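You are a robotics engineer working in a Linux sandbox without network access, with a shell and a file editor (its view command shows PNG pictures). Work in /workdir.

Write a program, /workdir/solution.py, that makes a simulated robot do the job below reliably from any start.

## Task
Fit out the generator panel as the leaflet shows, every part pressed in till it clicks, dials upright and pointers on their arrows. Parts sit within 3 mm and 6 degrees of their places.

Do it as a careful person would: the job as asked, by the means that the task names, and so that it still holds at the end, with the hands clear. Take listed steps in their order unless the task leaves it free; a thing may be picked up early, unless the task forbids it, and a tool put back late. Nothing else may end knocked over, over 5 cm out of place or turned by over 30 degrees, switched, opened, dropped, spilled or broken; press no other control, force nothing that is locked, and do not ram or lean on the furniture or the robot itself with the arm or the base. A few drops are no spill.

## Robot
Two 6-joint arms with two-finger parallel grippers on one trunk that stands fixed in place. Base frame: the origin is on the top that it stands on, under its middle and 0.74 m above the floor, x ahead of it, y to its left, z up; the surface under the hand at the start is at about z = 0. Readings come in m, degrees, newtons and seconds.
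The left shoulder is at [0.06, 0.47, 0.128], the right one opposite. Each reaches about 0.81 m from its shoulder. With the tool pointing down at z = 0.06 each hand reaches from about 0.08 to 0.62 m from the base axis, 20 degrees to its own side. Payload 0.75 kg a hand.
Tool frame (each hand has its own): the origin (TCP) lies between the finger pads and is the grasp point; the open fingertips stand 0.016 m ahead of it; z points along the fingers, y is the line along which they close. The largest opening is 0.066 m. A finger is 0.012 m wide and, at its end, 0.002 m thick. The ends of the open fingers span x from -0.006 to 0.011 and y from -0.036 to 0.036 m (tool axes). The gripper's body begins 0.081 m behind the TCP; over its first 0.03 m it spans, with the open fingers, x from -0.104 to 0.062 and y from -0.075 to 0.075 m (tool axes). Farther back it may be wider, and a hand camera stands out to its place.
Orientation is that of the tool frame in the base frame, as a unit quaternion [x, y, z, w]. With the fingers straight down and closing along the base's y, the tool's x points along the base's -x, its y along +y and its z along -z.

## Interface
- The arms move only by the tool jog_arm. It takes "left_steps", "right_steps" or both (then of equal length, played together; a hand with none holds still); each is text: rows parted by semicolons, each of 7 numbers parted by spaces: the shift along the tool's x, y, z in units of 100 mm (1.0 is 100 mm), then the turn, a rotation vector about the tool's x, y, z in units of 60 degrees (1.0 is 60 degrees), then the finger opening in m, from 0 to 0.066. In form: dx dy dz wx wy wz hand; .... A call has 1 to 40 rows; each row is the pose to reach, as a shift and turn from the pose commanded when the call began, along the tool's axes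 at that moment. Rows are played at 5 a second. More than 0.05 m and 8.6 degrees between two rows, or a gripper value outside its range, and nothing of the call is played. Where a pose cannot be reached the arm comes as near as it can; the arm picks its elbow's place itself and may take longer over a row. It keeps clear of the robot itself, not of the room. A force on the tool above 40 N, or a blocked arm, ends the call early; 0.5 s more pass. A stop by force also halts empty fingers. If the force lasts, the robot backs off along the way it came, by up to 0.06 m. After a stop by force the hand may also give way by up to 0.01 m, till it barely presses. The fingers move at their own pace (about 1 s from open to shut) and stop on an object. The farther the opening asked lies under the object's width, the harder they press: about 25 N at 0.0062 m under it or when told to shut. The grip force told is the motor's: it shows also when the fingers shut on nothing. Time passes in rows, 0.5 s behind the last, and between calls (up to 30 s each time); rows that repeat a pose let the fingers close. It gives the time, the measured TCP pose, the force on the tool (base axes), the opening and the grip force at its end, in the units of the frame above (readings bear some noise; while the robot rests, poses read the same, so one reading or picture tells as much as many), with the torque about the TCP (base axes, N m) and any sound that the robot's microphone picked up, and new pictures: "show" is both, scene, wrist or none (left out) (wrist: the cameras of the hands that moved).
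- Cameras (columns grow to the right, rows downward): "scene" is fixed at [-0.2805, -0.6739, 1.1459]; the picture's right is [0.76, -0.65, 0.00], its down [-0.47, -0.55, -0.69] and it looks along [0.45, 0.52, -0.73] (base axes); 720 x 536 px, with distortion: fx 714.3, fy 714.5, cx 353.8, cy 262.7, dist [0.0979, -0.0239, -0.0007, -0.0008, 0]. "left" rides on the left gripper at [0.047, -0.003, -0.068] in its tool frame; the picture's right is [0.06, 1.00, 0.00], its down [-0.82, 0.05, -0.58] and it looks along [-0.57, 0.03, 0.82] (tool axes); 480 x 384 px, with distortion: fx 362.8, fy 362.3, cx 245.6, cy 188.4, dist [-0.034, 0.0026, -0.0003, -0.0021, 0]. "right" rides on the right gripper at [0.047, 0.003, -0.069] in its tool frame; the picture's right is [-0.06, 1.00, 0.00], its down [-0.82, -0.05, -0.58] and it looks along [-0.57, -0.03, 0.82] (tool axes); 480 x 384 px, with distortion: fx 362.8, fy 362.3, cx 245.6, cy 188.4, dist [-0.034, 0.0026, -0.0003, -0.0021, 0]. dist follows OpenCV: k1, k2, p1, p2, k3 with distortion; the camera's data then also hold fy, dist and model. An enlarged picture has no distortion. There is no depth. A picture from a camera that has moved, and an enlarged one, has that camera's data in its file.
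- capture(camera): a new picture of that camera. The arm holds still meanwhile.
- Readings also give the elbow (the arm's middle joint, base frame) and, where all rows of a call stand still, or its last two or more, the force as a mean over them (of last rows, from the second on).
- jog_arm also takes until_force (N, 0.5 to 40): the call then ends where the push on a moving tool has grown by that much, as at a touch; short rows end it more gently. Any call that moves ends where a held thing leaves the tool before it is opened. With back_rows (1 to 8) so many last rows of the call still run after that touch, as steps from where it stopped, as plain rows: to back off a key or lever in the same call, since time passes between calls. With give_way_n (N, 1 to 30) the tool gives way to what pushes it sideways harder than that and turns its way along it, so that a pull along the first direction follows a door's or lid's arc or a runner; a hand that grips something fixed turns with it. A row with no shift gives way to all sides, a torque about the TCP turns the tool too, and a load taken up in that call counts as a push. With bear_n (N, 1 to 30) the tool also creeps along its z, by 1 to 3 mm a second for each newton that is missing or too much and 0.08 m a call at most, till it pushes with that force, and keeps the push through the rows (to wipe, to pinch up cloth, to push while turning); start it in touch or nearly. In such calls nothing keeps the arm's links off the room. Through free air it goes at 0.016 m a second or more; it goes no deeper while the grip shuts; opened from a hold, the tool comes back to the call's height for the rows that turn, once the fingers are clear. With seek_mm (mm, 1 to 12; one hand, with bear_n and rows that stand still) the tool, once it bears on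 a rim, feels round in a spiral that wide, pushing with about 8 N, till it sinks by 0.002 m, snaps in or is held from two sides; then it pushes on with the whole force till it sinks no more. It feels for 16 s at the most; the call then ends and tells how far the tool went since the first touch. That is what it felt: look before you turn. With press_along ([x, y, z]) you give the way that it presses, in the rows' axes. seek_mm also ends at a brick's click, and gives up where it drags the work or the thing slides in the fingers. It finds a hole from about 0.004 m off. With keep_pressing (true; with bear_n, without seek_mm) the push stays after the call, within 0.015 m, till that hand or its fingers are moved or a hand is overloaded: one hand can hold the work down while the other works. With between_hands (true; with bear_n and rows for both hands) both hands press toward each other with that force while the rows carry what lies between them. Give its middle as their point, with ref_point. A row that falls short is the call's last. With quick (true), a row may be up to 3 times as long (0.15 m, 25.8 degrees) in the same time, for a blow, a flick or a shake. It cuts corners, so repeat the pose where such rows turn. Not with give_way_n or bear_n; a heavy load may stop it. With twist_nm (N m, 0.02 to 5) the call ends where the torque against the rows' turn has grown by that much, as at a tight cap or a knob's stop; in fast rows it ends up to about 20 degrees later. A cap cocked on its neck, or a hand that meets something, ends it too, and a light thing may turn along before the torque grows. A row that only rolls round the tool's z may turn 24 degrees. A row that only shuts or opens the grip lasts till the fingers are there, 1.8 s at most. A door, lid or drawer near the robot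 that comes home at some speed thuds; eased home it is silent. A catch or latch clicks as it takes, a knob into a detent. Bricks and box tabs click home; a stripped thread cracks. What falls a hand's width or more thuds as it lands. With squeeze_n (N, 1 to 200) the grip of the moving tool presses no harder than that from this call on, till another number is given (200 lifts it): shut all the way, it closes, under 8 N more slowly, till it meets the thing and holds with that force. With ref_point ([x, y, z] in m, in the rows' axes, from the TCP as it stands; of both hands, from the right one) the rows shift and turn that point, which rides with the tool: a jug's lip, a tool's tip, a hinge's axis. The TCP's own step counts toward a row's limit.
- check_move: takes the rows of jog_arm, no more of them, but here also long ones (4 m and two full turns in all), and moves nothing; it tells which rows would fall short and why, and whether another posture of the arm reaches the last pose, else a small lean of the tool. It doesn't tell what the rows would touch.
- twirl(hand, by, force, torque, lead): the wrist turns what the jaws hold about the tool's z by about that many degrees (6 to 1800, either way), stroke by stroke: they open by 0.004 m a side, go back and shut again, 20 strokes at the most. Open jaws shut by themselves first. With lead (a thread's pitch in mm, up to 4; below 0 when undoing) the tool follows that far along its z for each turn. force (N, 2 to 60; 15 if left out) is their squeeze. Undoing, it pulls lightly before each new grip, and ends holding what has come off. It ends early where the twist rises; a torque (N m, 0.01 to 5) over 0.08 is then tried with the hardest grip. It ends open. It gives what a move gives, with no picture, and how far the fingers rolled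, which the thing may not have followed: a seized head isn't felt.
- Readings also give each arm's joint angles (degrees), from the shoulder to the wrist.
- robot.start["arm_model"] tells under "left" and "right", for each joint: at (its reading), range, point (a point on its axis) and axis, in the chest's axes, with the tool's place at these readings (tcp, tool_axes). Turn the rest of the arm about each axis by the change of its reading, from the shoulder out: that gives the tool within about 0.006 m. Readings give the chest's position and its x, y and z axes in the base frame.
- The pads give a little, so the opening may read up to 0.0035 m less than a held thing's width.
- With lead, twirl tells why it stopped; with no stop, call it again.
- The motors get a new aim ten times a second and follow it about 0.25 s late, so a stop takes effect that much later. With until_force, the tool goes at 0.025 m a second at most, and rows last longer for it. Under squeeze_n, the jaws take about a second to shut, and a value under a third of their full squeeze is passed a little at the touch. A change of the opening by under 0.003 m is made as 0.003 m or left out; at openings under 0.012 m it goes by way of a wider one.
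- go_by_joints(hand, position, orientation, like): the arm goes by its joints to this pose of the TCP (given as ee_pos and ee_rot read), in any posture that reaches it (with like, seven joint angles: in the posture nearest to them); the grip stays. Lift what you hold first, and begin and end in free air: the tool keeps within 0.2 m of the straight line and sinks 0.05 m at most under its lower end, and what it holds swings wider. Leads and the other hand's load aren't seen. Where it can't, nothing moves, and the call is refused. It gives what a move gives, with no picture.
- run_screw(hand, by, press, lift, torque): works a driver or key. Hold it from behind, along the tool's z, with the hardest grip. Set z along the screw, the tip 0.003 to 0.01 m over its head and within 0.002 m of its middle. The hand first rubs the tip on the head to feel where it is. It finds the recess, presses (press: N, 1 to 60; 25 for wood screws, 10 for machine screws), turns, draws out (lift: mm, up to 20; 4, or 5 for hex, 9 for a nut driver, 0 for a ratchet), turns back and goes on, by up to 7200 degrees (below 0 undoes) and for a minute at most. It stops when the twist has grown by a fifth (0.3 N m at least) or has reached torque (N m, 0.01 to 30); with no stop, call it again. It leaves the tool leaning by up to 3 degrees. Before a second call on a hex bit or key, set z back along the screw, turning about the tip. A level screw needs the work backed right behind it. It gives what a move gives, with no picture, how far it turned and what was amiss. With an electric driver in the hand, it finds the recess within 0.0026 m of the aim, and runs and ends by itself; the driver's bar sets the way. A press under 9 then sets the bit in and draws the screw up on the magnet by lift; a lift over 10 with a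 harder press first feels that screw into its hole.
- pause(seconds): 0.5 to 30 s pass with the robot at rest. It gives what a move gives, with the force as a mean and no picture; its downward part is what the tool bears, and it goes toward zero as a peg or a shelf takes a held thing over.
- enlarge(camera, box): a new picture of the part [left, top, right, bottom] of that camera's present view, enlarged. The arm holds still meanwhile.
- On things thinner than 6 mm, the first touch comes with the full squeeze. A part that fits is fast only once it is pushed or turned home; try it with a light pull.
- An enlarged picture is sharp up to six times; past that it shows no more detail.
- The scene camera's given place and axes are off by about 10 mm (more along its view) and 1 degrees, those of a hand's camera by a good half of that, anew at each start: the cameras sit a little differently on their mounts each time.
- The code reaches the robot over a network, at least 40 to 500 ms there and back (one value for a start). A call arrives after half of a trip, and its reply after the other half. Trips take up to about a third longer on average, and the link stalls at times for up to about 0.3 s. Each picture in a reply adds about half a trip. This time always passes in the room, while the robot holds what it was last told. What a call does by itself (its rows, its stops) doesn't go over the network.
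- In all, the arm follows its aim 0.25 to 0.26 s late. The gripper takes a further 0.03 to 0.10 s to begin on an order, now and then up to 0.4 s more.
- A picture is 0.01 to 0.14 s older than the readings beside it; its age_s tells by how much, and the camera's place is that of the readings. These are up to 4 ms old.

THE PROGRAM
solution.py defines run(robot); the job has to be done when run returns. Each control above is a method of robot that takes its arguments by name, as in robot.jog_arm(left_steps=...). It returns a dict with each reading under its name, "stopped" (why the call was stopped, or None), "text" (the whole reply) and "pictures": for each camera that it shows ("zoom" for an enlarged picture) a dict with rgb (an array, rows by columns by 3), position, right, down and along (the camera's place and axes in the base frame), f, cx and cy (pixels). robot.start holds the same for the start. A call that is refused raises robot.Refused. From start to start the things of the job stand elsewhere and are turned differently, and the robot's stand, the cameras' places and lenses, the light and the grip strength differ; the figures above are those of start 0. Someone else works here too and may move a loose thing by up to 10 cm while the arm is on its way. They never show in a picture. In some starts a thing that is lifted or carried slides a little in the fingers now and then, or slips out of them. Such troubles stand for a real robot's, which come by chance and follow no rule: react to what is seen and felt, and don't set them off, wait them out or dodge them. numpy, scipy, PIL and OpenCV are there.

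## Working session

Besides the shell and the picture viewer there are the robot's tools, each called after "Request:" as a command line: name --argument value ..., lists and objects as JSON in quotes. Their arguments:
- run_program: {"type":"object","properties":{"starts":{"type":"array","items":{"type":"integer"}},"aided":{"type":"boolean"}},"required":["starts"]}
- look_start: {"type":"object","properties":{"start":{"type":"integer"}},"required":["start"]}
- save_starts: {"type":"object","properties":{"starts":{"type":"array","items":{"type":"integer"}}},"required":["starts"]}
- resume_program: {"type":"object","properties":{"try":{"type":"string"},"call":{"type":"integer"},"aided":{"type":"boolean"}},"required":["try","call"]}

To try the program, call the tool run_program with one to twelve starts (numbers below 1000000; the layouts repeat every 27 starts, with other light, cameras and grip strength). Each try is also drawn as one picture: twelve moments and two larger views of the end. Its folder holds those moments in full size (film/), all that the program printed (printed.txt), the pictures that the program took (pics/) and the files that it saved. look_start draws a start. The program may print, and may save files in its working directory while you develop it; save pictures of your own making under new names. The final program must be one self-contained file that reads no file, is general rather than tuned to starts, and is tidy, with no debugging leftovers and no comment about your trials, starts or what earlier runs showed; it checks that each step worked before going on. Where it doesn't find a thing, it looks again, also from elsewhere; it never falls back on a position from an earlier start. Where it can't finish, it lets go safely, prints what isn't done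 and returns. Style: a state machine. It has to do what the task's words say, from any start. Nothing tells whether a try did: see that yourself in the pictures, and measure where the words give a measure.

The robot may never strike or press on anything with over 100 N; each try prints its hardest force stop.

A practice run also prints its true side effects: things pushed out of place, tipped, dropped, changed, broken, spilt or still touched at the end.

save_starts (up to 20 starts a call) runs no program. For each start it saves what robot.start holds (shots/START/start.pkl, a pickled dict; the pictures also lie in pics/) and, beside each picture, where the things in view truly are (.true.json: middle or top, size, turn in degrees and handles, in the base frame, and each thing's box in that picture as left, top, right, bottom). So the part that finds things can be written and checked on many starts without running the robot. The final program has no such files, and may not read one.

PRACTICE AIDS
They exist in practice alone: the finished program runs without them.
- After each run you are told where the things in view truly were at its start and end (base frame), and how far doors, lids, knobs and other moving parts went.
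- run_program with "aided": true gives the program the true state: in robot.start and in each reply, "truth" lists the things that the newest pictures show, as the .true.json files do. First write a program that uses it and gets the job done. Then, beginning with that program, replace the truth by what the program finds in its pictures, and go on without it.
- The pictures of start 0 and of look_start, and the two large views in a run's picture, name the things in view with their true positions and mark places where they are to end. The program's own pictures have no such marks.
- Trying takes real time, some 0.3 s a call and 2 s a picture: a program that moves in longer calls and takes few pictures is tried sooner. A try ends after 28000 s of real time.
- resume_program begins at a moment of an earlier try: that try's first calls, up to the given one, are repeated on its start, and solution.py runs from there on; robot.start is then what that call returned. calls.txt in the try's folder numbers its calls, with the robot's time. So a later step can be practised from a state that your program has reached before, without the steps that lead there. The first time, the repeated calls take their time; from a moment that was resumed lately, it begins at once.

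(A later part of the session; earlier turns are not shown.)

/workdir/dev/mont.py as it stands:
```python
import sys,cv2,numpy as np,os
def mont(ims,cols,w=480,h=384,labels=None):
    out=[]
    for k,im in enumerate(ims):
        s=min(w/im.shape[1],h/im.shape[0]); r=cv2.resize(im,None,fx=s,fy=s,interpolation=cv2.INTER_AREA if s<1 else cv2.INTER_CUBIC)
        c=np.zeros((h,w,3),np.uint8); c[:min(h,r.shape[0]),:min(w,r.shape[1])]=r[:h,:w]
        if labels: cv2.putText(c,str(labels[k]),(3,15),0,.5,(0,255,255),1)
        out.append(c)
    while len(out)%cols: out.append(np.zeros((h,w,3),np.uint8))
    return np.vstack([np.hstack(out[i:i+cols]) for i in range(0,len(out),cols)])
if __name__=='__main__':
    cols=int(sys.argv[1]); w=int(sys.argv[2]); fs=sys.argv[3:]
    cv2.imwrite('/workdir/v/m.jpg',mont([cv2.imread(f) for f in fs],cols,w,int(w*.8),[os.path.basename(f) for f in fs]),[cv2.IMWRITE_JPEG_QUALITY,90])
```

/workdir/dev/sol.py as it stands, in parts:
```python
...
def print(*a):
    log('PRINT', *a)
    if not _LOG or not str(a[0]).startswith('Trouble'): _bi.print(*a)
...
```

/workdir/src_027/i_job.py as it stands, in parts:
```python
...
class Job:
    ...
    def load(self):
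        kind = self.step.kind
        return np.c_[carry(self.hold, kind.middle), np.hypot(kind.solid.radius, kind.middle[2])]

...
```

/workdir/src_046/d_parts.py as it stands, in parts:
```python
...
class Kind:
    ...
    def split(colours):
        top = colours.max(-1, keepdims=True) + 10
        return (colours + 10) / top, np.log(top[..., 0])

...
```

Request:
run_program --starts '[274,225,226,227,228,229,230,231,232]'

```text
start 274: the program ran to its end; ended at 3086 s after 1588 calls; force stops 0; side effects: none; picture: runs/046_start274/film.png
truly, at the start (base frame, m): generator panel middle [0.32, 0.11, 0.033], turned -90.0 degrees; square speed meter middle [0.524, 0.391, 0.02], turned -73.0 degrees; round oil gauge middle [0.434, -0.139, 0.02], turned -47.0 degrees; alarm buzzer middle [0.389, 0.34, 0.017], turned 52.0 degrees; red mushroom button middle [0.177, -0.13, 0.024], turned 102.0 degrees; panel bulb middle [0.31, 0.32, 0.007], turned -161.0 degrees; panel bulb middle [0.478, 0.04, 0.007], turned 143.0 degrees; panel bulb middle [0.142, 0.233, 0.007], turned 70.0 degrees; white lamp lens middle [0.304, -0.196, 0.014], turned -70.0 degrees; green lamp lens middle [0.305, 0.417, 0.014], turned -30.0 degrees; orange lamp lens middle [0.508, -0.182, 0.014], turned -25.0 degrees; red lamp lens middle [0.233, 0.487, 0.014], turned -77.0 degrees; blue push button middle [0.1, 0.07, 0.013], turned -172.0 degrees; green push button middle [0.472, 0.299, 0.013], turned -94.0 degrees; red push button middle [0.351, -0.125, 0.013], turned -132.0 degrees; yellow push button middle [0.21, 0.36, 0.013], turned -144.0 degrees
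truly, at the end (base frame, m): generator panel middle [0.32, 0.11, 0.033], turned -90.0 degrees; square speed meter middle [0.38, 0.228, 0.044], turned -90.0 degrees; round oil gauge middle [0.38, 0.152, 0.044], turned -91.0 degrees; alarm buzzer middle [0.38, 0.08, 0.049], turned -105.0 degrees; red mushroom button middle [0.38, -0.002, 0.056], turned -33.0 degrees; panel bulb middle [0.314, 0.073, 0.064], turned 128.0 degrees; white lamp lens middle [0.314, 0.238, 0.067], turned -115.0 degrees; green lamp lens middle [0.314, 0.183, 0.067], turned -134.0 degrees; orange lamp lens middle [0.314, 0.128, 0.068], turned 96.0 degrees; red lamp lens middle [0.314, 0.073, 0.067], turned 28.0 degrees; blue push button middle [0.254, 0.238, 0.049], turned 86.0 degrees; green push button middle [0.254, 0.183, 0.049], turned 18.0 degrees; red push button middle [0.254, 0.128, 0.049], turned -166.0 degrees; yellow push button middle [0.254, 0.073, 0.049], turned -150.0 degrees; black pointer knob middle [0.312, -0.002, 0.063], turned -90.0 degrees; grey pointer knob middle [0.252, -0.002, 0.063], turned -89.0 degrees
Trouble: the bulb does not show where it was
Trouble: the bulb does not show where it was
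Trouble: the orange lens stands on the rim of its socket
Trouble: no way to bring the orange lens to its place
Trouble: the orange lens was not found
Trouble: the orange lens does not show where it was
Trouble: the orange lens does not show where it was
Trouble: the orange lens does not show where it was
Trouble: the orange lens does not show where it was
Trouble: the orange lens does not show where it was
Trouble: the orange lens does not show where it was
Trouble: the orange lens does not show where it was
Trouble: the red button does not show where it was
Not done: the orange lens at (-18, -6) mm on the panel

start 225: the program ran to its end; ended at 1958 s after 1114 calls; force stops 0; side effects: none; picture: runs/046_start225/film.png
truly, at the start (base frame, m): generator panel middle [0.271, 0.116, 0.033], turned 180.0 degrees; square speed meter middle [0.452, 0.276, 0.02], turned -77.0 degrees; round oil gauge middle [0.442, -0.108, 0.02], turned -68.0 degrees; alarm buzzer middle [0.513, 0.432, 0.017], turned -64.0 degrees; red mushroom button middle [0.114, -0.197, 0.024], turned -134.0 degrees; panel bulb middle [0.255, 0.442, 0.007], turned -21.0 degrees; panel bulb middle [0.239, -0.029, 0.007], turned 160.0 degrees; panel bulb middle [0.088, 0.297, 0.007], turned -92.0 degrees; panel bulb middle [0.455, -0.189, 0.007], turned 43.0 degrees; white lamp lens middle [0.13, -0.038, 0.014], turned -138.0 degrees; green lamp lens middle [0.299, 0.302, 0.014], turned -169.0 degrees; orange lamp lens middle [0.428, -0.029, 0.014], turned 147.0 degrees; red lamp lens middle [0.351, 0.312, 0.014], turned 64.0 degrees; blue push button middle [0.254, -0.147, 0.013], turned 104.0 degrees; green push button middle [0.178, 0.283, 0.013], turned 96.0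 degrees; red push button middle [0.26, -0.084, 0.013], turned -129.0 degrees
truly, at the end (base frame, m): generator panel middle [0.271, 0.116, 0.033], turned 180.0 degrees; square speed meter middle [0.389, 0.056, 0.044], turned 180.0 degrees; round oil gauge middle [0.313, 0.056, 0.044], turned 180.0 degrees; alarm buzzer middle [0.241, 0.056, 0.049], turned -158.0 degrees; red mushroom button middle [0.159, 0.057, 0.056], turned -119.0 degrees; white lamp lens middle [0.399, 0.122, 0.067], turned 55.0 degrees; green lamp lens middle [0.344, 0.122, 0.067], turned -168.0 degrees; orange lamp lens middle [0.289, 0.122, 0.067], turned 43.0 degrees; red lamp lens middle [0.234, 0.122, 0.067], turned -145.0 degrees; blue push button middle [0.399, 0.182, 0.049], turned 77.0 degrees; green push button middle [0.344, 0.182, 0.049], turned -76.0 degrees; red push button middle [0.289, 0.182, 0.049], turned -30.0 degrees; yellow push button middle [0.234, 0.182, 0.049], turned 121.0 degrees; black pointer knob middle [0.159, 0.125, 0.063], turned 179.0 degrees; grey pointer knob middle [0.159, 0.185, 0.063], turned -180.0 degrees; console backplane middle [0.32, -0.55, 0.013], turned -90.0 degrees
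Trouble: the bulb does not show where it was
All parts are in.

start 226: the program ran to its end; ended at 1841 s after 1111 calls; force stops 0; side effects: none; picture: runs/046_start226/film.png
truly, at the start (base frame, m): generator panel middle [0.261, 0.108, 0.033], turned -92.0 degrees; square speed meter middle [0.426, 0.427, 0.02], turned -121.0 degrees; round oil gauge middle [0.448, -0.161, 0.02], turned -77.0 degrees; alarm buzzer middle [0.572, 0.411, 0.017], turned 128.0 degrees; red mushroom button middle [0.242, -0.146, 0.024], turned 119.0 degrees; panel bulb middle [0.305, 0.427, 0.007], turned 166.0 degrees; panel bulb middle [0.287, -0.23, 0.007], turned -120.0 degrees; panel bulb middle [0.155, 0.299, 0.007], turned 167.0 degrees; panel bulb middle [0.222, -0.208, 0.007], turned 16.0 degrees; white lamp lens middle [0.152, -0.093, 0.014], turned 168.0 degrees; green lamp lens middle [0.269, 0.474, 0.014], turned -63.0 degrees; orange lamp lens middle [0.01, -0.17, 0.014], turned 174.0 degrees; red lamp lens middle [0.035, 0.211, 0.014], turned -59.0 degrees; blue push button middle [0.311, -0.116, 0.013], turned -15.0 degrees; green push button middle [0.413, 0.13, 0.013], turned -38.0 degrees; yellow push button middle [0.39, 0.338, 0.013], turned 15.0 degrees
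truly, at the end (base frame, m): generator panel middle [0.261, 0.108, 0.033], turned -92.0 degrees; square speed meter middle [0.325, 0.224, 0.044], turned -92.0 degrees; round oil gauge middle [0.322, 0.148, 0.044], turned -92.0 degrees; alarm buzzer middle [0.32, 0.076, 0.049], turned 81.0 degrees; red mushroom button middle [0.317, -0.006, 0.056], turned 41.0 degrees; panel bulb middle [0.254, 0.071, 0.064], turned 24.0 degrees; white lamp lens middle [0.259, 0.236, 0.067], turned -151.0 degrees; green lamp lens middle [0.257, 0.181, 0.067], turned 145.0 degrees; orange lamp lens middle [0.255, 0.126, 0.067], turned 22.0 degrees; red lamp lens middle [0.254, 0.071, 0.067], turned 13.0 degrees; blue push button middle [0.199, 0.238, 0.049], turned -105.0 degrees; green push button middle [0.197, 0.183, 0.049], turned -141.0 degrees; red push button middle [0.196, 0.128, 0.049], turned 32.0 degrees; yellow push button middle [0.194, 0.073, 0.049], turned 11.0 degrees; black pointer knob middle [0.249, -0.004, 0.063], turned -92.0 degrees; grey pointer knob middle [0.189, -0.002, 0.063], turned -91.0 degrees
All parts are in.

start 227: the program ran to its end; ended at 1567 s after 1008 calls; force stops 0; side effects: none; picture: runs/046_start227/film.png
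truly, at the start (base frame, m): generator panel middle [0.296, 0.078, 0.033], turned 172.0 degrees; square speed meter middle [0.579, 0.425, 0.02], turned 130.0 degrees; round oil gauge middle [0.512, -0.198, 0.02], turned -22.0 degrees; alarm buzzer middle [0.402, 0.432, 0.017], turned -114.0 degrees; red mushroom button middle [0.273, -0.151, 0.024], turned -109.0 degrees; panel bulb middle [0.518, 0.42, 0.007], turned -68.0 degrees; panel bulb middle [0.167, -0.17, 0.007], turned -142.0 degrees; panel bulb middle [0.063, 0.247, 0.007], turned -156.0 degrees; panel bulb middle [0.514, -0.13, 0.007], turned 30.0 degrees; white lamp lens middle [0.368, -0.093, 0.014], turned -39.0 degrees; green lamp lens middle [0.34, 0.243, 0.014], turned -150.0 degrees; orange lamp lens middle [0.446, -0.138, 0.014], turned 87.0 degrees; red lamp lens middle [0.255, 0.474, 0.014], turned 108.0 degrees; blue push button middle [0.136, -0.119, 0.013], turned -164.0 degrees; green push button middle [0.344, 0.338, 0.013], turned 142.0 degrees; red push button middle [0.196, -0.087, 0.013], turned 94.0 degrees
truly, at the end (base frame, m): generator panel middle [0.296, 0.078, 0.033], turned 172.0 degrees; square speed meter middle [0.404, 0.002, 0.044], turned 172.0 degrees; round oil gauge middle [0.329, 0.013, 0.044], turned 172.0 degrees; alarm buzzer middle [0.258, 0.023, 0.049], turned -128.0 degrees; red mushroom button middle [0.176, 0.034, 0.056], turned -87.0 degrees; panel bulb middle [0.369, 0.074, 0.064], turned 52.0 degrees; white lamp lens middle [0.423, 0.067, 0.067], turned -60.0 degrees; green lamp lens middle [0.369, 0.074, 0.067], turned -144.0 degrees; orange lamp lens middle [0.314, 0.082, 0.067], turned 51.0 degrees; red lamp lens middle [0.26, 0.089, 0.067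], turned 101.0 degrees; blue push button middle [0.431, 0.126, 0.049], turned 21.0 degrees; green push button middle [0.377, 0.133, 0.049], turned -37.0 degrees; red push button middle [0.323, 0.141, 0.049], turned 17.0 degrees; yellow push button middle [0.268, 0.149, 0.049], turned -2.0 degrees; black pointer knob middle [0.186, 0.101, 0.063], turned 174.0 degrees; grey pointer knob middle [0.194, 0.161, 0.063], turned 172.0 degrees
All parts are in.

start 228: the program ran to its end; ended at 1700 s after 1109 calls; force stops 0; side effects: none; picture: runs/046_start228/film.png
truly, at the start (base frame, m): generator panel middle [0.328, 0.218, 0.033], turned -94.0 degrees; square speed meter middle [0.456, 0.513, 0.02], turned 91.0 degrees; round oil gauge middle [0.604, -0.156, 0.02], turned -141.0 degrees; alarm buzzer middle [0.043, 0.307, 0.017], turned 21.0 degrees; red mushroom button middle [0.161, 0.051, 0.024], turned 56.0 degrees; panel bulb middle [0.161, 0.585, 0.007], turned -156.0 degrees; panel bulb middle [0.47, 0.118, 0.007], turned -98.0 degrees; panel bulb middle [0.554, 0.439, 0.007], turned -53.0 degrees; panel bulb middle [0.235, -0.025, 0.007], turned -156.0 degrees; white lamp lens middle [0.285, -0.013, 0.014], turned 33.0 degrees; green lamp lens middle [0.491, 0.443, 0.014], turned -39.0 degrees; orange lamp lens middle [0.49, -0.075, 0.014], turned -122.0 degrees; red lamp lens middle [0.126, 0.246, 0.014], turned 1.0 degrees; blue push button middle [0.406, -0.114, 0.013], turned -18.0 degrees; green push button middle [0.106, 0.314, 0.013], turned -128.0 degrees; red push button middle [0.377, -0.011, 0.013], turned 165.0 degrees
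truly, at the end (base frame, m): generator panel middle [0.328, 0.218, 0.033], turned -94.0 degrees; square speed meter middle [0.397, 0.331, 0.044], turned -94.0 degrees; round oil gauge middle [0.391, 0.256, 0.044], turned -94.0 degrees; alarm buzzer middle [0.386, 0.184, 0.049], turned 162.0 degrees; red mushroom button middle [0.38, 0.102, 0.056], turned -128.0 degrees; panel bulb middle [0.324, 0.237, 0.064], turned 172.0 degrees; white lamp lens middle [0.332, 0.346, 0.067], turned -136.0 degrees; green lamp lens middle [0.328, 0.292, 0.067], turned 151.0 degrees; orange lamp lens middle [0.324, 0.237, 0.067], turned -81.0 degrees; red lamp lens middle [0.32, 0.182, 0.067], turned 41.0 degrees; blue push button middle [0.272, 0.351, 0.049], turned 144.0 degrees; green push button middle [0.268, 0.296, 0.049], turned 146.0 degrees; red push button middle [0.264, 0.241, 0.049], turned -51.0 degrees; yellow push button middle [0.26, 0.186, 0.048], turned -53.0 degrees; black pointer knob middle [0.312, 0.107, 0.063], turned -94.0 degrees; grey pointer knob middle [0.252, 0.112, 0.063], turned -94.0 degrees
Trouble: the mushroom button does not show where it was
Trouble: the bulb does not show where it was
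All parts are in.

start 229: the program ran to its end; ended at 1495 s after 1033 calls; force stops 0; side effects: none; picture: runs/046_start229/film.png
truly, at the start (base frame, m): generator panel middle [0.32, 0.21, 0.033], turned -90.0 degrees; square speed meter middle [0.631, 0.57, 0.02], turned 67.0 degrees; round oil gauge middle [0.221, -0.11, 0.02], turned -156.0 degrees; alarm buzzer middle [0.35, 0.436, 0.017], turned 124.0 degrees; red mushroom button middle [0.048, 0.093, 0.024], turned -4.0 degrees; panel bulb middle [0.108, 0.228, 0.007], turned 75.0 degrees; panel bulb middle [0.159, 0.064, 0.007], turned 141.0 degrees; panel bulb middle [0.536, 0.518, 0.007], turned 29.0 degrees; panel bulb middle [0.614, -0.116, 0.007], turned 153.0 degrees; white lamp lens middle [0.171, 0.139, 0.014], turned 0.0 degrees; green lamp lens middle [0.319, 0.561, 0.014], turned 89.0 degrees; orange lamp lens middle [0.385, -0.123, 0.014], turned 105.0 degrees; red lamp lens middle [0.437, 0.481, 0.014], turned 72.0 degrees; blue push button middle [0.328, -0.027, 0.013], turned -11.0 degrees; green push button middle [0.295, 0.5, 0.013], turned -23.0 degrees; red push button middle [0.475, 0.078, 0.013], turned -39.0 degrees
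truly, at the end (base frame, m): generator panel middle [0.32, 0.21, 0.033], turned -90.0 degrees; square speed meter middle [0.38, 0.328, 0.044], turned -90.0 degrees; round oil gauge middle [0.38, 0.252, 0.044], turned -90.0 degrees; alarm buzzer middle [0.38, 0.18, 0.049], turned -115.0 degrees; red mushroom button middle [0.38, 0.098, 0.056], turned 87.0 degrees; panel bulb middle [0.314, 0.283, 0.064], turned 32.0 degrees; white lamp lens middle [0.314, 0.338, 0.067], turned -89.0 degrees; green lamp lens middle [0.314, 0.283, 0.067], turned 31.0 degrees; orange lamp lens middle [0.314, 0.228, 0.067], turned 2.0 degrees; red lamp lens middle [0.314, 0.173, 0.067], turned 44.0 degrees; blue push button middle [0.254, 0.338, 0.049], turned 113.0 degrees; green push button middle [0.254, 0.283, 0.049], turned -1.0 degrees; red push button middle [0.254, 0.228, 0.049], turned -161.0 degrees; yellow push button middle [0.254, 0.173, 0.049], turned -162.0 degrees; black pointer knob middle [0.312, 0.098, 0.063], turned -89.0 degrees; grey pointer knob middle [0.252, 0.098, 0.063], turned -89.0 degrees
Trouble: the orange lens does not show where it was
All parts are in.

start 230: the program ran to its end; ended at 1761 s after 1178 calls; force stops 0; side effects: none; picture: runs/046_start230/film.png
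truly, at the start (base frame, m): generator panel middle [0.32, 0.11, 0.033], turned -90.0 degrees; square speed meter middle [0.436, 0.347, 0.02], turned 133.0 degrees; round oil gauge middle [0.28, -0.212, 0.02], turned 165.0 degrees; alarm buzzer middle [0.293, 0.351, 0.017], turned -171.0 degrees; red mushroom button middle [0.42, -0.145, 0.024], turned 39.0 degrees; panel bulb middle [0.47, 0.27, 0.007], turned 105.0 degrees; panel bulb middle [0.186, 0.027, 0.007], turned -163.0 degrees; panel bulb middle [0.257, 0.399, 0.007], turned -40.0 degrees; panel bulb middle [0.549, -0.185, 0.007], turned 16.0 degrees; white lamp lens middle [0.61, -0.179, 0.014], turned -173.0 degrees; green lamp lens middle [0.458, 0.489, 0.014], turned -60.0 degrees; orange lamp lens middle [0.27, -0.139, 0.014], turned -90.0 degrees; red lamp lens middle [0.516, 0.397, 0.014], turned 158.0 degrees; blue push button middle [0.148, -0.136, 0.013], turned 17.0 degrees; green push button middle [0.111, 0.115, 0.013], turned -85.0 degrees; red push button middle [0.495, -0.171, 0.013], turned -154.0 degrees
truly, at the end (base frame, m): generator panel middle [0.32, 0.11, 0.033], turned -90.0 degrees; square speed meter middle [0.38, 0.228, 0.044], turned -90.0 degrees; round oil gauge middle [0.38, 0.152, 0.044], turned -90.0 degrees; alarm buzzer middle [0.38, 0.08, 0.049], turned 6.0 degrees; red mushroom button middle [0.38, -0.002, 0.056], turned 99.0 degrees; panel bulb middle [0.314, 0.238, 0.064], turned 45.0 degrees; white lamp lens middle [0.314, 0.238, 0.067], turned 127.0 degrees; green lamp lens middle [0.314, 0.183, 0.067], turned 75.0 degrees; orange lamp lens middle [0.314, 0.128, 0.067], turned -105.0 degrees; red lamp lens middle [0.314, 0.073, 0.067], turned 128.0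 degrees; blue push button middle [0.254, 0.238, 0.049], turned 160.0 degrees; green push button middle [0.254, 0.183, 0.049], turned -108.0 degrees; red push button middle [0.254, 0.128, 0.049], turned -160.0 degrees; yellow push button middle [0.254, 0.073, 0.049], turned -129.0 degrees; black pointer knob middle [0.312, -0.002, 0.063], turned -90.0 degrees; grey pointer knob middle [0.252, -0.002, 0.063], turned -90.0 degrees
All parts are in.

start 231: the program ran to its end; ended at 1823 s after 1051 calls; force stops 0; side effects: none; picture: runs/046_start231/film.png
truly, at the start (base frame, m): generator panel middle [0.32, 0.11, 0.033], turned -90.0 degrees; square speed meter middle [0.108, 0.287, 0.02], turned 61.0 degrees; round oil gauge middle [0.52, -0.174, 0.02], turned 136.0 degrees; alarm buzzer middle [0.221, 0.309, 0.017], turned -146.0 degrees; red mushroom button middle [0.257, -0.14, 0.024], turned -28.0 degrees; panel bulb middle [0.335, 0.423, 0.007], turned -149.0 degrees; panel bulb middle [0.314, -0.08, 0.007], turned 100.0 degrees; panel bulb middle [0.463, 0.13, 0.007], turned -38.0 degrees; panel bulb middle [0.342, -0.205, 0.007], turned -100.0 degrees; white lamp lens middle [0.117, 0.159, 0.014], turned 74.0 degrees; green lamp lens middle [0.329, 0.322, 0.014], turned 143.0 degrees; orange lamp lens middle [0.15, 0.045, 0.014], turned -121.0 degrees; red lamp lens middle [0.597, 0.447, 0.014], turned 53.0 degrees; blue push button middle [0.39, -0.093, 0.013], turned 145.0 degrees; green push button middle [0.246, 0.398, 0.013], turned 91.0 degrees; red push button middle [0.084, -0.084, 0.013], turned -47.0 degrees
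truly, at the end (base frame, m): generator panel middle [0.32, 0.11, 0.033], turned -90.0 degrees; square speed meter middle [0.38, 0.228, 0.044], turned -90.0 degrees; round oil gauge middle [0.38, 0.152, 0.044], turned -89.0 degrees; alarm buzzer middle [0.38, 0.08, 0.049], turned 99.0 degrees; red mushroom button middle [0.38, -0.002, 0.056], turned -134.0 degrees; panel bulb middle [0.314, 0.073, 0.064], turned 89.0 degrees; white lamp lens middle [0.314, 0.238, 0.067], turned 58.0 degrees; green lamp lens middle [0.314, 0.183, 0.067], turned -128.0 degrees; orange lamp lens middle [0.314, 0.128, 0.067], turned -151.0 degrees; red lamp lens middle [0.314, 0.073, 0.067], turned 21.0 degrees; blue push button middle [0.254, 0.238, 0.049], turned -104.0 degrees; green push button middle [0.254, 0.183, 0.049], turned 167.0 degrees; red push button middle [0.254, 0.128, 0.049], turned -51.0 degrees; yellow push button middle [0.254, 0.073, 0.049], turned 35.0 degrees; black pointer knob middle [0.312, -0.002, 0.063], turned -89.0 degrees; grey pointer knob middle [0.252, -0.002, 0.063], turned -92.0 degrees
Trouble: the oil gauge does not show where it was
All parts are in.

start 232: the program ran to its end; ended at 1648 s after 1080 calls; force stops 0; side effects: none; picture: runs/046_start232/film.png
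truly, at the start (base frame, m): generator panel middle [0.323, 0.106, 0.033], turned -90.0 degrees; square speed meter middle [0.536, 0.342, 0.02], turned 101.0 degrees; round oil gauge middle [0.451, -0.169, 0.02], turned 180.0 degrees; alarm buzzer middle [0.387, 0.399, 0.017], turned 92.0 degrees; red mushroom button middle [0.265, -0.123, 0.024], turned -86.0 degrees; panel bulb middle [0.435, 0.323, 0.007], turned -146.0 degrees; panel bulb middle [0.207, -0.099, 0.007], turned 87.0 degrees; panel bulb middle [0.148, 0.195, 0.007], turned 115.0 degrees; panel bulb middle [0.1, 0.051, 0.007], turned -15.0 degrees; white lamp lens middle [0.122, 0.101, 0.014], turned 111.0 degrees; green lamp lens middle [0.293, 0.358, 0.014], turned -30.0 degrees; orange lamp lens middle [0.337, -0.197, 0.014], turned -171.0 degrees; red lamp lens middle [0.357, 0.327, 0.014], turned 125.0 degrees; blue push button middle [0.069, -0.106, 0.013], turned 40.0 degrees; green push button middle [0.228, 0.393, 0.013], turned -28.0 degrees; red push button middle [0.147, -0.122, 0.013], turned 171.0 degrees
truly, at the end (base frame, m): generator panel middle [0.323, 0.106, 0.033], turned -90.0 degrees; square speed meter middle [0.384, 0.224, 0.044], turned -90.0 degrees; round oil gauge middle [0.383, 0.148, 0.044], turned -90.0 degrees; alarm buzzer middle [0.383, 0.076, 0.049], turned -104.0 degrees; red mushroom button middle [0.382, -0.006, 0.056], turned 153.0 degrees; panel bulb middle [0.318, 0.234, 0.064], turned -151.0 degrees; white lamp lens middle [0.318, 0.234, 0.067], turned 6.0 degrees; green lamp lens middle [0.318, 0.179, 0.067], turned -45.0 degrees; orange lamp lens middle [0.317, 0.124, 0.067], turned -37.0 degrees; red lamp lens middle [0.317, 0.069, 0.067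], turned -41.0 degrees; blue push button middle [0.258, 0.235, 0.049], turned -109.0 degrees; green push button middle [0.258, 0.18, 0.049], turned 103.0 degrees; red push button middle [0.257, 0.125, 0.049], turned -62.0 degrees; yellow push button middle [0.257, 0.07, 0.049], turned 160.0 degrees; black pointer knob middle [0.314, -0.006, 0.063], turned -88.0 degrees; grey pointer knob middle [0.254, -0.005, 0.063], turned -91.0 degrees
Trouble: the green lens does not show where it was
All parts are in.
```

```bash
cd /workdir && md5sum solution.py && ls runs/046_start274 && cat runs/046_start274/printed.txt | head -30; cat dev/calls.py dev/pp.py; grep -n -i "snap\|click" runs/046_start274/calls.txt | cut -c1-120 | head -30; sed -n 1,3p runs/046_start274/calls.txt | cut -c1-300
```

```text
5c749ea3636e066b4f8442aad8a28797  solution.py
calls.txt
film
film.png
pics
printed.txt
solution.py
Trouble: the bulb does not show where it was
Trouble: the bulb does not show where it was
Trouble: the orange lens stands on the rim of its socket
Trouble: no way to bring the orange lens to its place
Trouble: the orange lens was not found
Trouble: the orange lens does not show where it was
Trouble: the orange lens does not show where it was
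Trouble: the orange lens does not show where it was
Trouble: the orange lens does not show where it was
Trouble: the orange lens does not show where it was
Trouble: the orange lens does not show where it was
Trouble: the orange lens does not show where it was
Trouble: the red button does not show where it was
Not done: the orange lens at (-18, -6) mm on the panel
import sys; sys.path[:0]=['/workdir/dev']
from sol import *; from io_ import *
from builtins import print
np.set_printoptions(suppress=True,precision=1,linewidth=200)
run,a,b=sys.argv[1],int(sys.argv[2]),int(sys.argv[3]); L=rec(run)
n0=int(open(run+'/log.txt').read(9)[1:].split()[0]); n0=0 if n0<=2 else n0
for k,(name,arg,r) in enumerate(L[1:],n0+1):
    if a<=k<=b and name!='enlarge':
        side='left' if 'left_steps' in arg or arg.get('hand')=='left' else 'right'
        rows=arg.get(side+'_steps','').split(';'); T=frame(r[side+'_ee_pos'],Rotation.from_quat(r[side+'_ee_rot']).as_matrix())
        print(k,name,side,len(rows),'last',' '.join('%.3f'%float(x) for x in rows[-1].split()),'| pos',np.array(r[side+'_ee_pos'])*1e3,'q',joints_for(side,T)/DEG,'F',np.array(r[side+'_ft_force']),'open %.1f'%(r[side+'_opening']*1e3),r['stopped'] or '',{k:v for k,v in arg.items() if k in('bear_n','seek_mm')} or '')
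# pp.py run t0 t1 [step] -> v/m.jpg : the program's pictures between these robot times
import sys,glob,json,cv2,numpy as np; sys.path[:0]=['/workdir/dev']
from mont import mont
run=sys.argv[1]; t0,t1=float(sys.argv[2]),float(sys.argv[3]); st=int(sys.argv[4]) if len(sys.argv)>4 else 1
P=sorted(glob.glob(run+'/pics/*_zoom.png'),key=lambda p:int(p.split('/')[-1].split('_')[0]))
T=[(int(l.split()[0]),float(l.split()[1])) for l in open(run+'/calls.txt') if 'enlarge' in l]
S=[(p,t) for p,t in zip(P[-len(T):],T) if t0<=t[1]<=t1][::st]
print(len(P),len(T),len(S))
c=2 if len(S)<5 else 4 if len(S)<13 else 5; w=480 if c==2 else 360 if c==4 else 300
cv2.imwrite('/workdir/v/m.jpg',mont([cv2.imread(p) for p,_ in S],c,w,int(w*.8),['%d %.0fs'%t for _,t in S]),[cv2.IMWRITE_JPEG_QUALITY,88])
1 0.9 s go_by_joints
2 1.9 s go_by_joints
3 5.8 s jog_arm
```

```bash
cd /workdir && cat src/f_arm.py
```

```text
from e_room import *  # build: drop


# ---------------------------------------------------------------------- arms

WIDE_OPEN = 66 * MM
ROW_RATE, MOST_ROWS = 5, 40
FAST, SLOW = .22, .05  # m a second
MOST_TRIM = doubt(10, 3)  # by which the aim is moved to make up for misses

# The joints' lag behind their aims: a fixed part and a part for each metre of reach.
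SAG = np.array([[0, .22, -.25, 0, -.07, 0], [0, -3.1, 0, 0, 0, 0]]) * DEG
FRICTION = np.array([[.12, .35, .3, .15, .18, .12], [0, 1.4, 0, 0, 0, 0]]) * DEG
STIFFNESS = np.array([200, 300, 450, 35, 50, 25])  # N m for each radian

# The joints' errors: an offset at the middle posture and a slope from there.
ERROR_DOUBT = np.array([[1.2, .6, .4, 2.5, 1.5, 1.5], [.3, .3, .3, .5, .5, .3]]) * DEG
MIDDLE = np.array([0, 10, 90, 0, 80, 0]) * DEG


def slack(side, read, way):
    """How far the aims must lead the joints, for their sag and their friction along the way."""
    reach = length((links(side, read)[2] - SHOULDER[side])[..., :2])[..., None]
    return SAG[0] + SAG[1] * reach + way * (FRICTION[0] + FRICTION[1] * reach)


class Arm:
    """One arm with its camera.

    Poses and joints are true ones, but for three in the motors' terms: `read` is what they
    tell, `wanted` what they should tell, and `aim` what they were told.
    """

    def __init__(self, robot, side):
        self.robot, self.side, self.grip, self.load = robot, side, WIDE_OPEN, NO_LOAD
        self.errors, self.clicks, self.table = np.zeros_like(ERROR_DOUBT), 0, None
        self.note(robot.start)
        self.told_mount = (inverse(links(side, self.read)[0])
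                           @ camera_pose(robot.start['pictures'][side]))
        self.mount, self.mounted, self.hand_view = self.told_mount, False, None
        self.relax()

    def note(self, reply):
        """Take in the readings and the sounds."""
        tool = frame(reply[self.side + '_ee_pos'],
                     Rotation.from_quat(reply[self.side + '_ee_rot']).as_matrix())
        self.read, self.opening = joints_for(self.side, tool), reply[self.side + '_opening']
        self.reply = reply
        heard = reply['text'].partition('heard:')[2].partition('\n')[0]
        self.clicks += 'snap' in heard or 'click' in heard

    def relax(self):
        """Aim at where the arm is, which also ends any push."""
        self.wanted, self.way, self.trim = self.read, np.zeros(6), np.zeros(6)
        self.aim = np.clip(self.read + slack(self.side, self.read, self.way), *LIMITS[self.side])
        pose = links(self.side, self.aim)[0]
        self.note(self.robot.go_by_joints(
            hand=self.side, position=pose[:3, 3].tolist(),
            orientation=Rotation.from_matrix(pose[:3, :3]).as_quat().tolist(),
            like=self.reply[self.side + '_joint angles']))

    def true(self, read, errors=None):
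        """The joints' true angles at these readings."""
        offset, slope = self.errors if errors is None else errors
        return read + offset + slope * (read - MIDDLE)

    def reading(self, joints):
        return (joints - self.errors[0] + self.errors[1] * MIDDLE) / (1 + self.errors[1])

    def solve(self, tools):
        """Joint angles for tool poses, and the angle by which they keep within their limits."""
        joints = joints_for(self.side, tools)
        read, (least, most) = self.reading(joints), LIMITS[self.side]
        return joints, np.minimum(np.minimum(read - least, most - read).min(-1),
                                  MOST_FOLD - read[..., 2] - read[..., 4])

    @property
    def joints(self):
        return self.true(self.read)

    @property
    def tool(self):
        return links(self.side, self.joints)[0]

    def play(self, aims, **options):
        """Send the arm through these aims, one to a row."""
        while len(aims):
            poses = inverse(links(self.side, self.aim)[0]) @ links(self.side, aims[:MOST_ROWS])[0]
            turns = Rotation.from_matrix(poses[:, :3, :3]).as_rotvec()
            count = min(len(poses), 1 + np.argmax(np.r_[length(turns) > 110 * DEG, True]))
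            table = np.c_[poses[:, :3, 3] / .1, turns / (60 * DEG), np.full(len(poses), self.grip)]
            rows = ';'.join(' '.join(f'{x:.6f}' for x in row) for row in table[:count])
            self.note(self.robot.jog_arm(**{self.side + '_steps': rows}, **options))
            self.aim, aims = aims[count - 1], aims[count:]
            halt = 'out of reach' if 'out of reach' in self.reply['text'] else self.reply['stopped']
            if halt and 'bear_n' not in options:
                self.relax()
                raise Trouble(f'the {self.side} arm was halted: {halt}')

    def follow(self, path, speed=FAST, correction=None):
        """Go through these joint angles; with a correction, make up that share of the last miss."""
        path = densely([self.wanted, *self.reading(np.array(path))], .2 * DEG)
        ways = np.array(list(itertools.accumulate(
            np.diff(path, axis=0), lambda way, step: np.clip(way + step / (.15 * DEG), -1, 1),
            initial=self.way)))
        miss = change_to(*links(self.side, np.array([self.wanted, self.read]))[0])
        trim = np.zeros(6) if correction is None else self.trim + correction * miss
        trim = np.clip(trim, -MOST_TRIM, MOST_TRIM)
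        leading = links(self.side, path + slack(self.side, path, ways))[0]
        aims = self.aims_for(nudged(leading, np.linspace(self.trim, trim, len(path))), path)
        aims[0], self.wanted, self.way, self.trim = self.aim, path[-1], ways[-1], trim
        self.play(self.paced(path, aims, speed))

    def aims_for(self, poses, near):
        """Aims near the given ones. Even where the wrist is at a limit, they keep to the places."""
        for _ in range(4):
            aims = near + (joints_for(self.side, poses) - near + np.pi) % (2 * np.pi) - np.pi
            aims[:, 3:] = np.clip(aims, *LIMITS[self.side])[:, 3:]
            poses = frame(poses[:, :3, 3], links(self.side, aims)[0][:, :3, :3])
        return np.clip(aims, *LIMITS[self.side])

    def paced(self, path, aims, speed):
        """The aims, one to a row, that take the tool along the path with a soft start and end."""
        tools, aimed = links(self.side, path)[0], links(self.side, aims)[0]
        steps, jumps = change_to(tools[1:], tools[:-1]), change_to(aimed[1:], aimed[:-1])
        rows = np.maximum.reduce([
            length(steps[:, :3]) * ROW_RATE / speed, length(jumps[:, :3]) * ROW_RATE / FAST,
            length(jumps[:, 3:]) / (7 * DEG), np.abs(np.diff(aims, axis=0)).max(1) / (8 * DEG)])
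        clock = np.r_[0, np.cumsum(rows + 1e-9)]
        steady = np.ones(max(0, int(clock[-1] - 1.4)))
        shares = np.r_[.4, .8, steady, .8, .4] if clock[-1] > 1 else np.r_[.7, .3]
        ticks = np.cumsum(shares) / shares.sum() * clock[-1]
        return np.stack([np.interp(ticks, clock, column) for column in aims.T], 1)

    def trace(self, poses, speed, correction=None):
        """Take the tool through these poses, with no joint going the long way round."""
        path = np.unwrap([self.true(self.wanted), *joints_for(self.side, poses)], axis=0)
        self.follow(path[1:], speed, correction)

    def glide(self, goal, speed=SLOW, correction=0.):
        """Take the tool straight to the pose."""
        start = links(self.side, self.true(self.wanted))[0]
        self.trace(nudged(start, np.linspace(0, change_to(goal, start), 9)[1:]), speed, correction)

    def home_in(self, goal, back, gaps):
        """Come up to the pose in steps, from so far along `back`, each making up the last miss."""
        if self.solve(goal)[1] < -2 * DEG:
            raise Trouble(f'the {self.side} arm cannot reach the pose that is needed')
        for count, gap in enumerate(gaps):
            self.glide(frame(gap * MM * back) @ goal, correction=.8 if count else 0)

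    def make_up(self, goal, leeway):
        """Try for the pose once more if it was missed by more than the leeway; gives the miss."""
        if length(goal[:3, 3] - self.tool[:3, 3]) > leeway:
            self.glide(goal, correction=.8)
        return goal[:3, 3] - self.tool[:3, 3]

    def lift(self, height):
        """Go straight up."""
        start = links(self.side, self.true(self.wanted))[0]
        self.glide(raised(start, min(height, 12 * MM)))
        if height > 12 * MM:
            self.glide(raised(start, height), 2 * SLOW)

    def set_grip(self, opening):
        self.grip = float(np.clip(opening, 0, WIDE_OPEN))
        self.play(self.aim[None])

    def stir(self, goal, radius):
        """Circle slowly round the pose."""
        self.trace(frame(spiral(radius, 48)) @ goal, SLOW / 4)

    def press(self, forces, sway=0.):
        """Push straight down with one force after the other till it clicks, then ease off.

        The soft joints give way sideways as well as upward, so they are driven aslant.
        """
        places = links(self.side, self.joints + 1e-4 * np.eye(7, 6))[0][:, :3, 3]
        levers = places[:6] - places[6]
        way = unit(-(levers[:, 2] / STIFFNESS) @ levers)
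        way = unit(np.r_[way[:2], min(way[2], -1.4 * length(way[:2]))])
        along = way @ links(self.side, self.aim + self.joints - self.read)[0][:3, :3]
        shifts = np.vstack([np.zeros((5, 3)), spiral(sway, 16 if sway else 4)])
        aims = self.aims_for(frame(shifts) @ links(self.side, self.aim)[0], self.aim)
        clicks = self.clicks
        before = self.tool  # dev
        for force in forces:
            self.play(aims, bear_n=-force * way[2], press_along=along.tolist())
            log('bear', force, way, 'drift', change_to(self.tool, before) / doubt(1, 1), self.reply[self.side + '_ft_force'])  # dev
            if self.clicks > clicks or self.reply['stopped']:
                break
        self.relax()

    def picture(self):
        """An undistorted picture, and the joints' readings that go with it."""
        picture = self.robot.enlarge(camera=self.side, box=[0, 0, 480, 384])['pictures']['zoom']
        self.read = joints_for(self.side, camera_pose(picture) @ inverse(self.told_mount))
        return picture

    def look(self):
        """A view without the fingers. The first ones also show how the camera sits on the hand."""
        picture = self.picture()
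        if not self.mounted:
            pose, _, share = find_fingers(View(picture, self.told_mount), self.opening)
            log('fingers', self.side, share, change_to(pose, np.eye(4)) / doubt(1, 1))  # dev
            if share > .7:
                self.mount, self.mounted = inverse(pose) @ self.told_mount, True
        view = View(picture, self.tool @ self.mount)
        for hull in Fingers(self.opening).hulls:
            view.cover(carry(self.tool, hull), 3)
        if self.hand_view is None:
            self.hand_view = View(picture, self.mount)
            self.hand_view.clear = cv2.erode(view.clear, disc(41), borderValue=0)
        return view

    def hide_load(self, view):
        """Leave out of the view what the held part may hide."""
        for ball in self.load:
            view.cover(carry(self.tool, ball[:3] + ball[3] * OUTLOOKS))

    def would_see(self, camera, spots):
        """Which spots a camera at this pose would see from high enough, clear of the fingers."""
        view, into_hand = self.hand_view, self.mount @ inverse(camera)
        seen = [view.sees(view.project(carry(into_hand, spots + rise * UP)))
                for rise in (0, 30 * MM)]
        return seen[0] & seen[1] & (unit(camera[:3, 3] - spots)[:, 2] > np.cos(40 * DEG))

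    def viewpoints(self, room, targets, distance, leans, heading=0.):
        """Free postures from which the camera faces one of the targets, with the camera's poses."""
        headings = heading + np.arange(0, 360, 30)[:, None] * DEG
        axes = tool_axes(headings, np.array(leans) * DEG).reshape(-1, 3, 3)
        ahead = self.mount[:3, 3] + distance * unit(self.mount[:3, 2] - .1 * self.mount[:3, 1])
        tools = frame(np.asarray(targets)[:, None] - axes @ ahead, axes).reshape(-1, 4, 4)
        joints, margins = self.solve(tools)
        joints, tools = joints[margins > 2 * DEG], tools[margins > 2 * DEG]
        free = room.clearance(self.side, joints, WIDE_OPEN, self.load) > 22 * MM
        return joints[free], tools[free] @ self.mount

    def effort(self, joints):
        """Roughly the seconds that it takes to get to these postures."""
        return np.abs(joints - self.joints).max(-1) / (35 * DEG) + 1


def calibrate(arms, records, panel_pose):
    """Find the joints' errors and the panel's pose that explain all its recorded views."""
    def unpack(x):
        pose = nudged(panel_pose, np.r_[x[:2], 0, 0, 0, x[2]])
        return pose, dict(zip(arms, x[3:].reshape(len(arms), *ERROR_DOUBT.shape) * ERROR_DOUBT))

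    def misfit(x):
        """The priors' and the views' misfits; a view that is far off counts for less."""
        pose, errors = unpack(x)
        terms = [x[:3] / (.03, .03, .1), x[3:]]
        for side, read, seen, weight in records:
            arm = arms[side]
            camera = links(side, arm.true(read, errors[side]))[0] @ arm.mount
            term = weight @ change_to(camera @ seen, pose)
            terms.append(term / (1 + term @ term / 25) ** .25)
        return np.concatenate(terms)

    first = np.r_[0, 0, 0, np.ravel([arm.errors / ERROR_DOUBT for arm in arms.values()])]
    pose, errors = unpack(least_squares(misfit, first, x_scale='jac').x)
    for side, arm in arms.items():
        arm.errors = errors[side]
    return pose
```

```bash
cd /workdir && python3 - <<'E'
import glob,json,numpy as np
run='runs/046_start274'
P=sorted(glob.glob(run+'/pics/*_zoom.json'),key=lambda p:int(p.split('/')[-1].split('_')[0]))
L=[l.split() for l in open(run+'/calls.txt')]
T=[(int(l[0]),float(l[1])) for l in L if 'enlarge' in l]
print(len(P),len(T)); print(json.load(open(P[0])))
for p,(n,t) in zip(P[-len(T):],T):
    j=json.load(open(p)); e=np.array(j['position']); a=np.array(j['along']); m=e+a*(.06-e[2])/a[2]
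    if 1000<t<1500: print(n,int(t),(e*1e3).round().astype(int),end=' | ')
E
```

```text
464 464
{'position': [0.1788, 0.0721, 0.4387], 'right': [-0.6361, 0.7714, 0.0198], 'down': [0.7287, 0.592, 0.3444], 'along': [0.254, 0.2335, -0.9386], 'f': 352.6, 'cx': 244.3, 'cy': 188.1, 'age_s': 0.104}
507 1006 [394 402  93] | 510 1009 [394 402 140] | 513 1016 [383 448  73] | 516 1020 [383 446  48] | 523 1031 [422 399 136] | 529 1038 [422 398  99] | 532 1042 [419 400 142] | 534 1046 [349 136 197] | 537 1049 [353 137 174] | 542 1055 [354 138 155] | 550 1066 [354 141 195] | 552 1069 [342 365 194] | 555 1078 [329 325 130] | 561 1086 [329 327  95] | 564 1089 [329 328 140] | 567 1096 [378 481  71] | 570 1100 [376 480  49] | 578 1115 [344 364 133] | 585 1123 [343 364  95] | 588 1127 [343 364 140] | 590 1131 [299  25 191] | 593 1135 [300  24 170] | 599 1144 [300  24 148] | 607 1155 [299  26 190] | 609 1159 [ 292 -164  163] | 612 1171 [ 300 -231  132] | 618 1179 [ 295 -233   96] | 621 1183 [ 295 -233  142] | 624 1190 [241 -88 140] | 627 1193 [241 -87 116] | 635 1210 [ 256 -147  133] | 642 1219 [ 258 -146   97] | 645 1223 [ 260 -148  147] | 649 1234 [335 235 196] | 652 1237 [334 237 178] | 657 1243 [333 235 157] | 665 1255 [332 237 196] | 667 1258 [334 452 166] | 670 1266 [262 404 128] | 676 1274 [261 403  92] | 679 1278 [259 404 137] | 681 1284 [307 224 192] | 684 1287 [308 224 169] | 689 1294 [309 225 149] | 697 1305 [308 227 186] | 700 1313 [ 483 -242  169] | 702 1318 [ 509 -196  136] | 708 1326 [ 510 -196  102] | 711 1330 [ 507 -198  146] | 715 1341 [320 134 214] | 718 1345 [322 135 182] | 724 1352 [323 133 169] | 733 1366 [320 120 212] | 745 1384 [ 405 -287  214] | 748 1391 [ 285 -339  207] | 750 1395 [ 227 -362  208] | 752 1399 [ 335 -354  223] | 754 1404 [ 292 -361  208] | 756 1408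 [ 222 -355  207] | 758 1412 [ 332 -353  222] | 762 1419 [ 231 -306  211] | 764 1423 [ 329 -357  222] | 766 1429 [ 190 -407  180] | 769 1437 [ 418 -346  182] | 771 1441 [ 427 -374  207] | 774 1449 [ 298 -399  205] | 776 1455 [ 306 -292  211] | 778 1459 [ 248 -298  212] | 780 1463 [ 329 -374  224] | 782 1469 [ 179 -386  182] | 784 1474 [ 275 -428  203] | 786 1478 [ 254 -415  260] | 788 1482 [ 275 -416  201] | 790 1486 [ 298 -316  214] | 792 1491 [ 180 -368  182] | 
```

View /workdir/runs/046_start274/film.png

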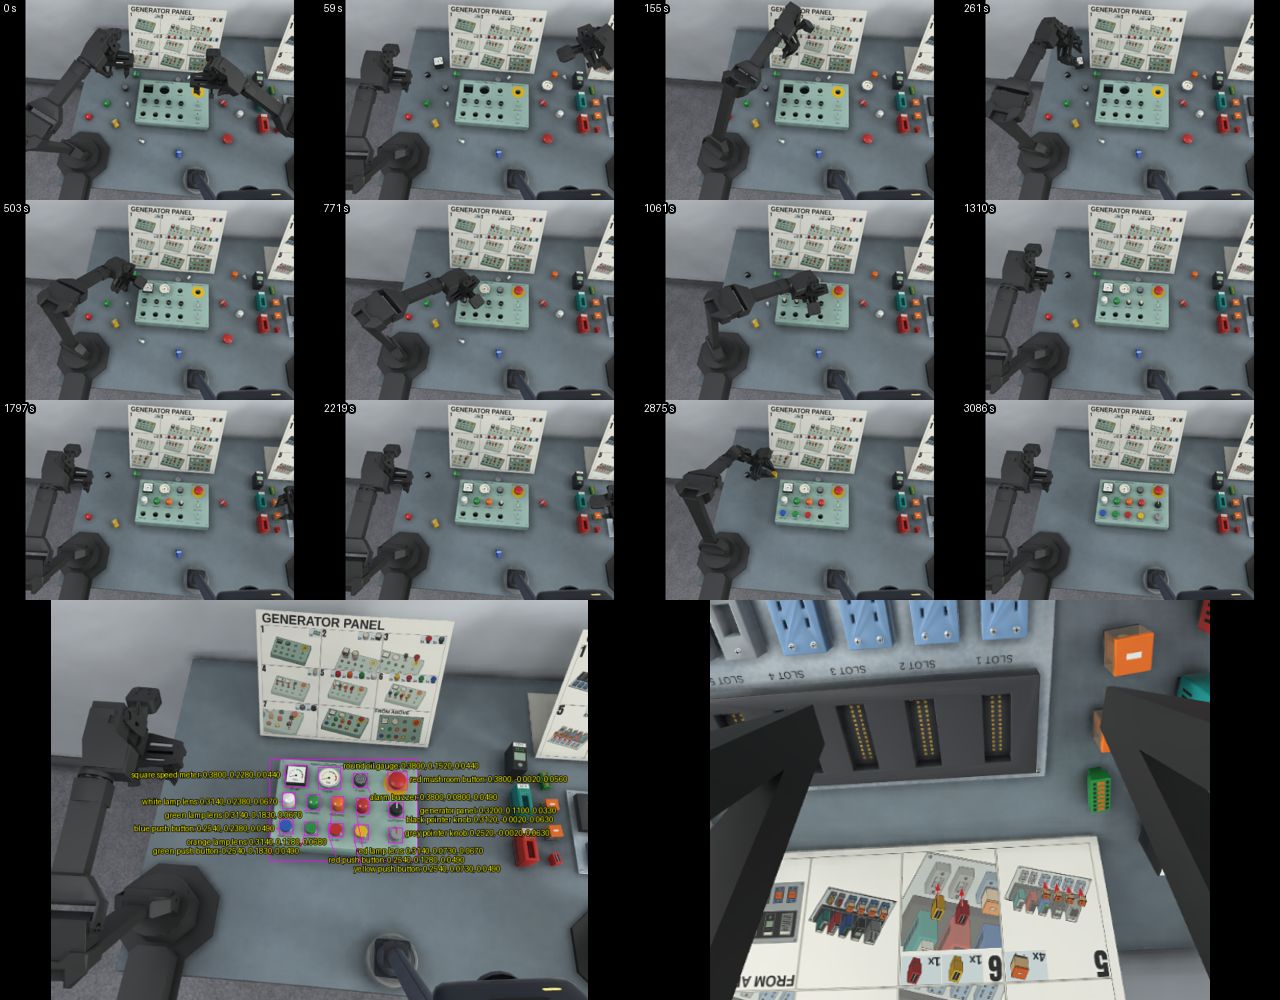

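```bash
cd /workdir && sed -n 711,748p runs/046_start274/calls.txt | tr '\n' ';'; python3 dev/pp.py runs/046_start274 1326 1400
```

```text
711 1330.0 s enlarge;712 1335.4 s jog_arm;713 1339.4 s jog_arm;714 1341.4 s jog_arm;715 1341.8 s enlarge;716 1343.6 s jog_arm;717 1344.8 s jog_arm;718 1345.1 s enlarge;719 1346.7 s jog_arm;720 1347.8 s jog_arm;721 1349.1 s jog_arm;722 1350.2 s jog_arm;723 1352.0 s jog_arm;724 1352.3 s enlarge;725 1353.8 s jog_arm;726 1355.0 s jog_arm;727 1357.6 s jog_arm;728 1360.3 s jog_arm;729 1361.3 s go_by_joints;730 1362.6 s jog_arm;731 1364.2 s jog_arm;732 1365.8 s jog_arm;733 1366.1 s enlarge;734 1368.5 s jog_arm;735 1370.1 s jog_arm;736 1371.7 s jog_arm;737 1373.0 s jog_arm;738 1374.3 s jog_arm;739 1375.5 s jog_arm;740 1376.8 s jog_arm;741 1377.9 s jog_arm;742 1379.5 s jog_arm;743 1380.7 s jog_arm;744 1384.3 s jog_arm;745 1384.6 s enlarge;746 1390.1 s jog_arm;747 1391.3 s jog_arm;748 1391.6 s enlarge;464 464 10
```

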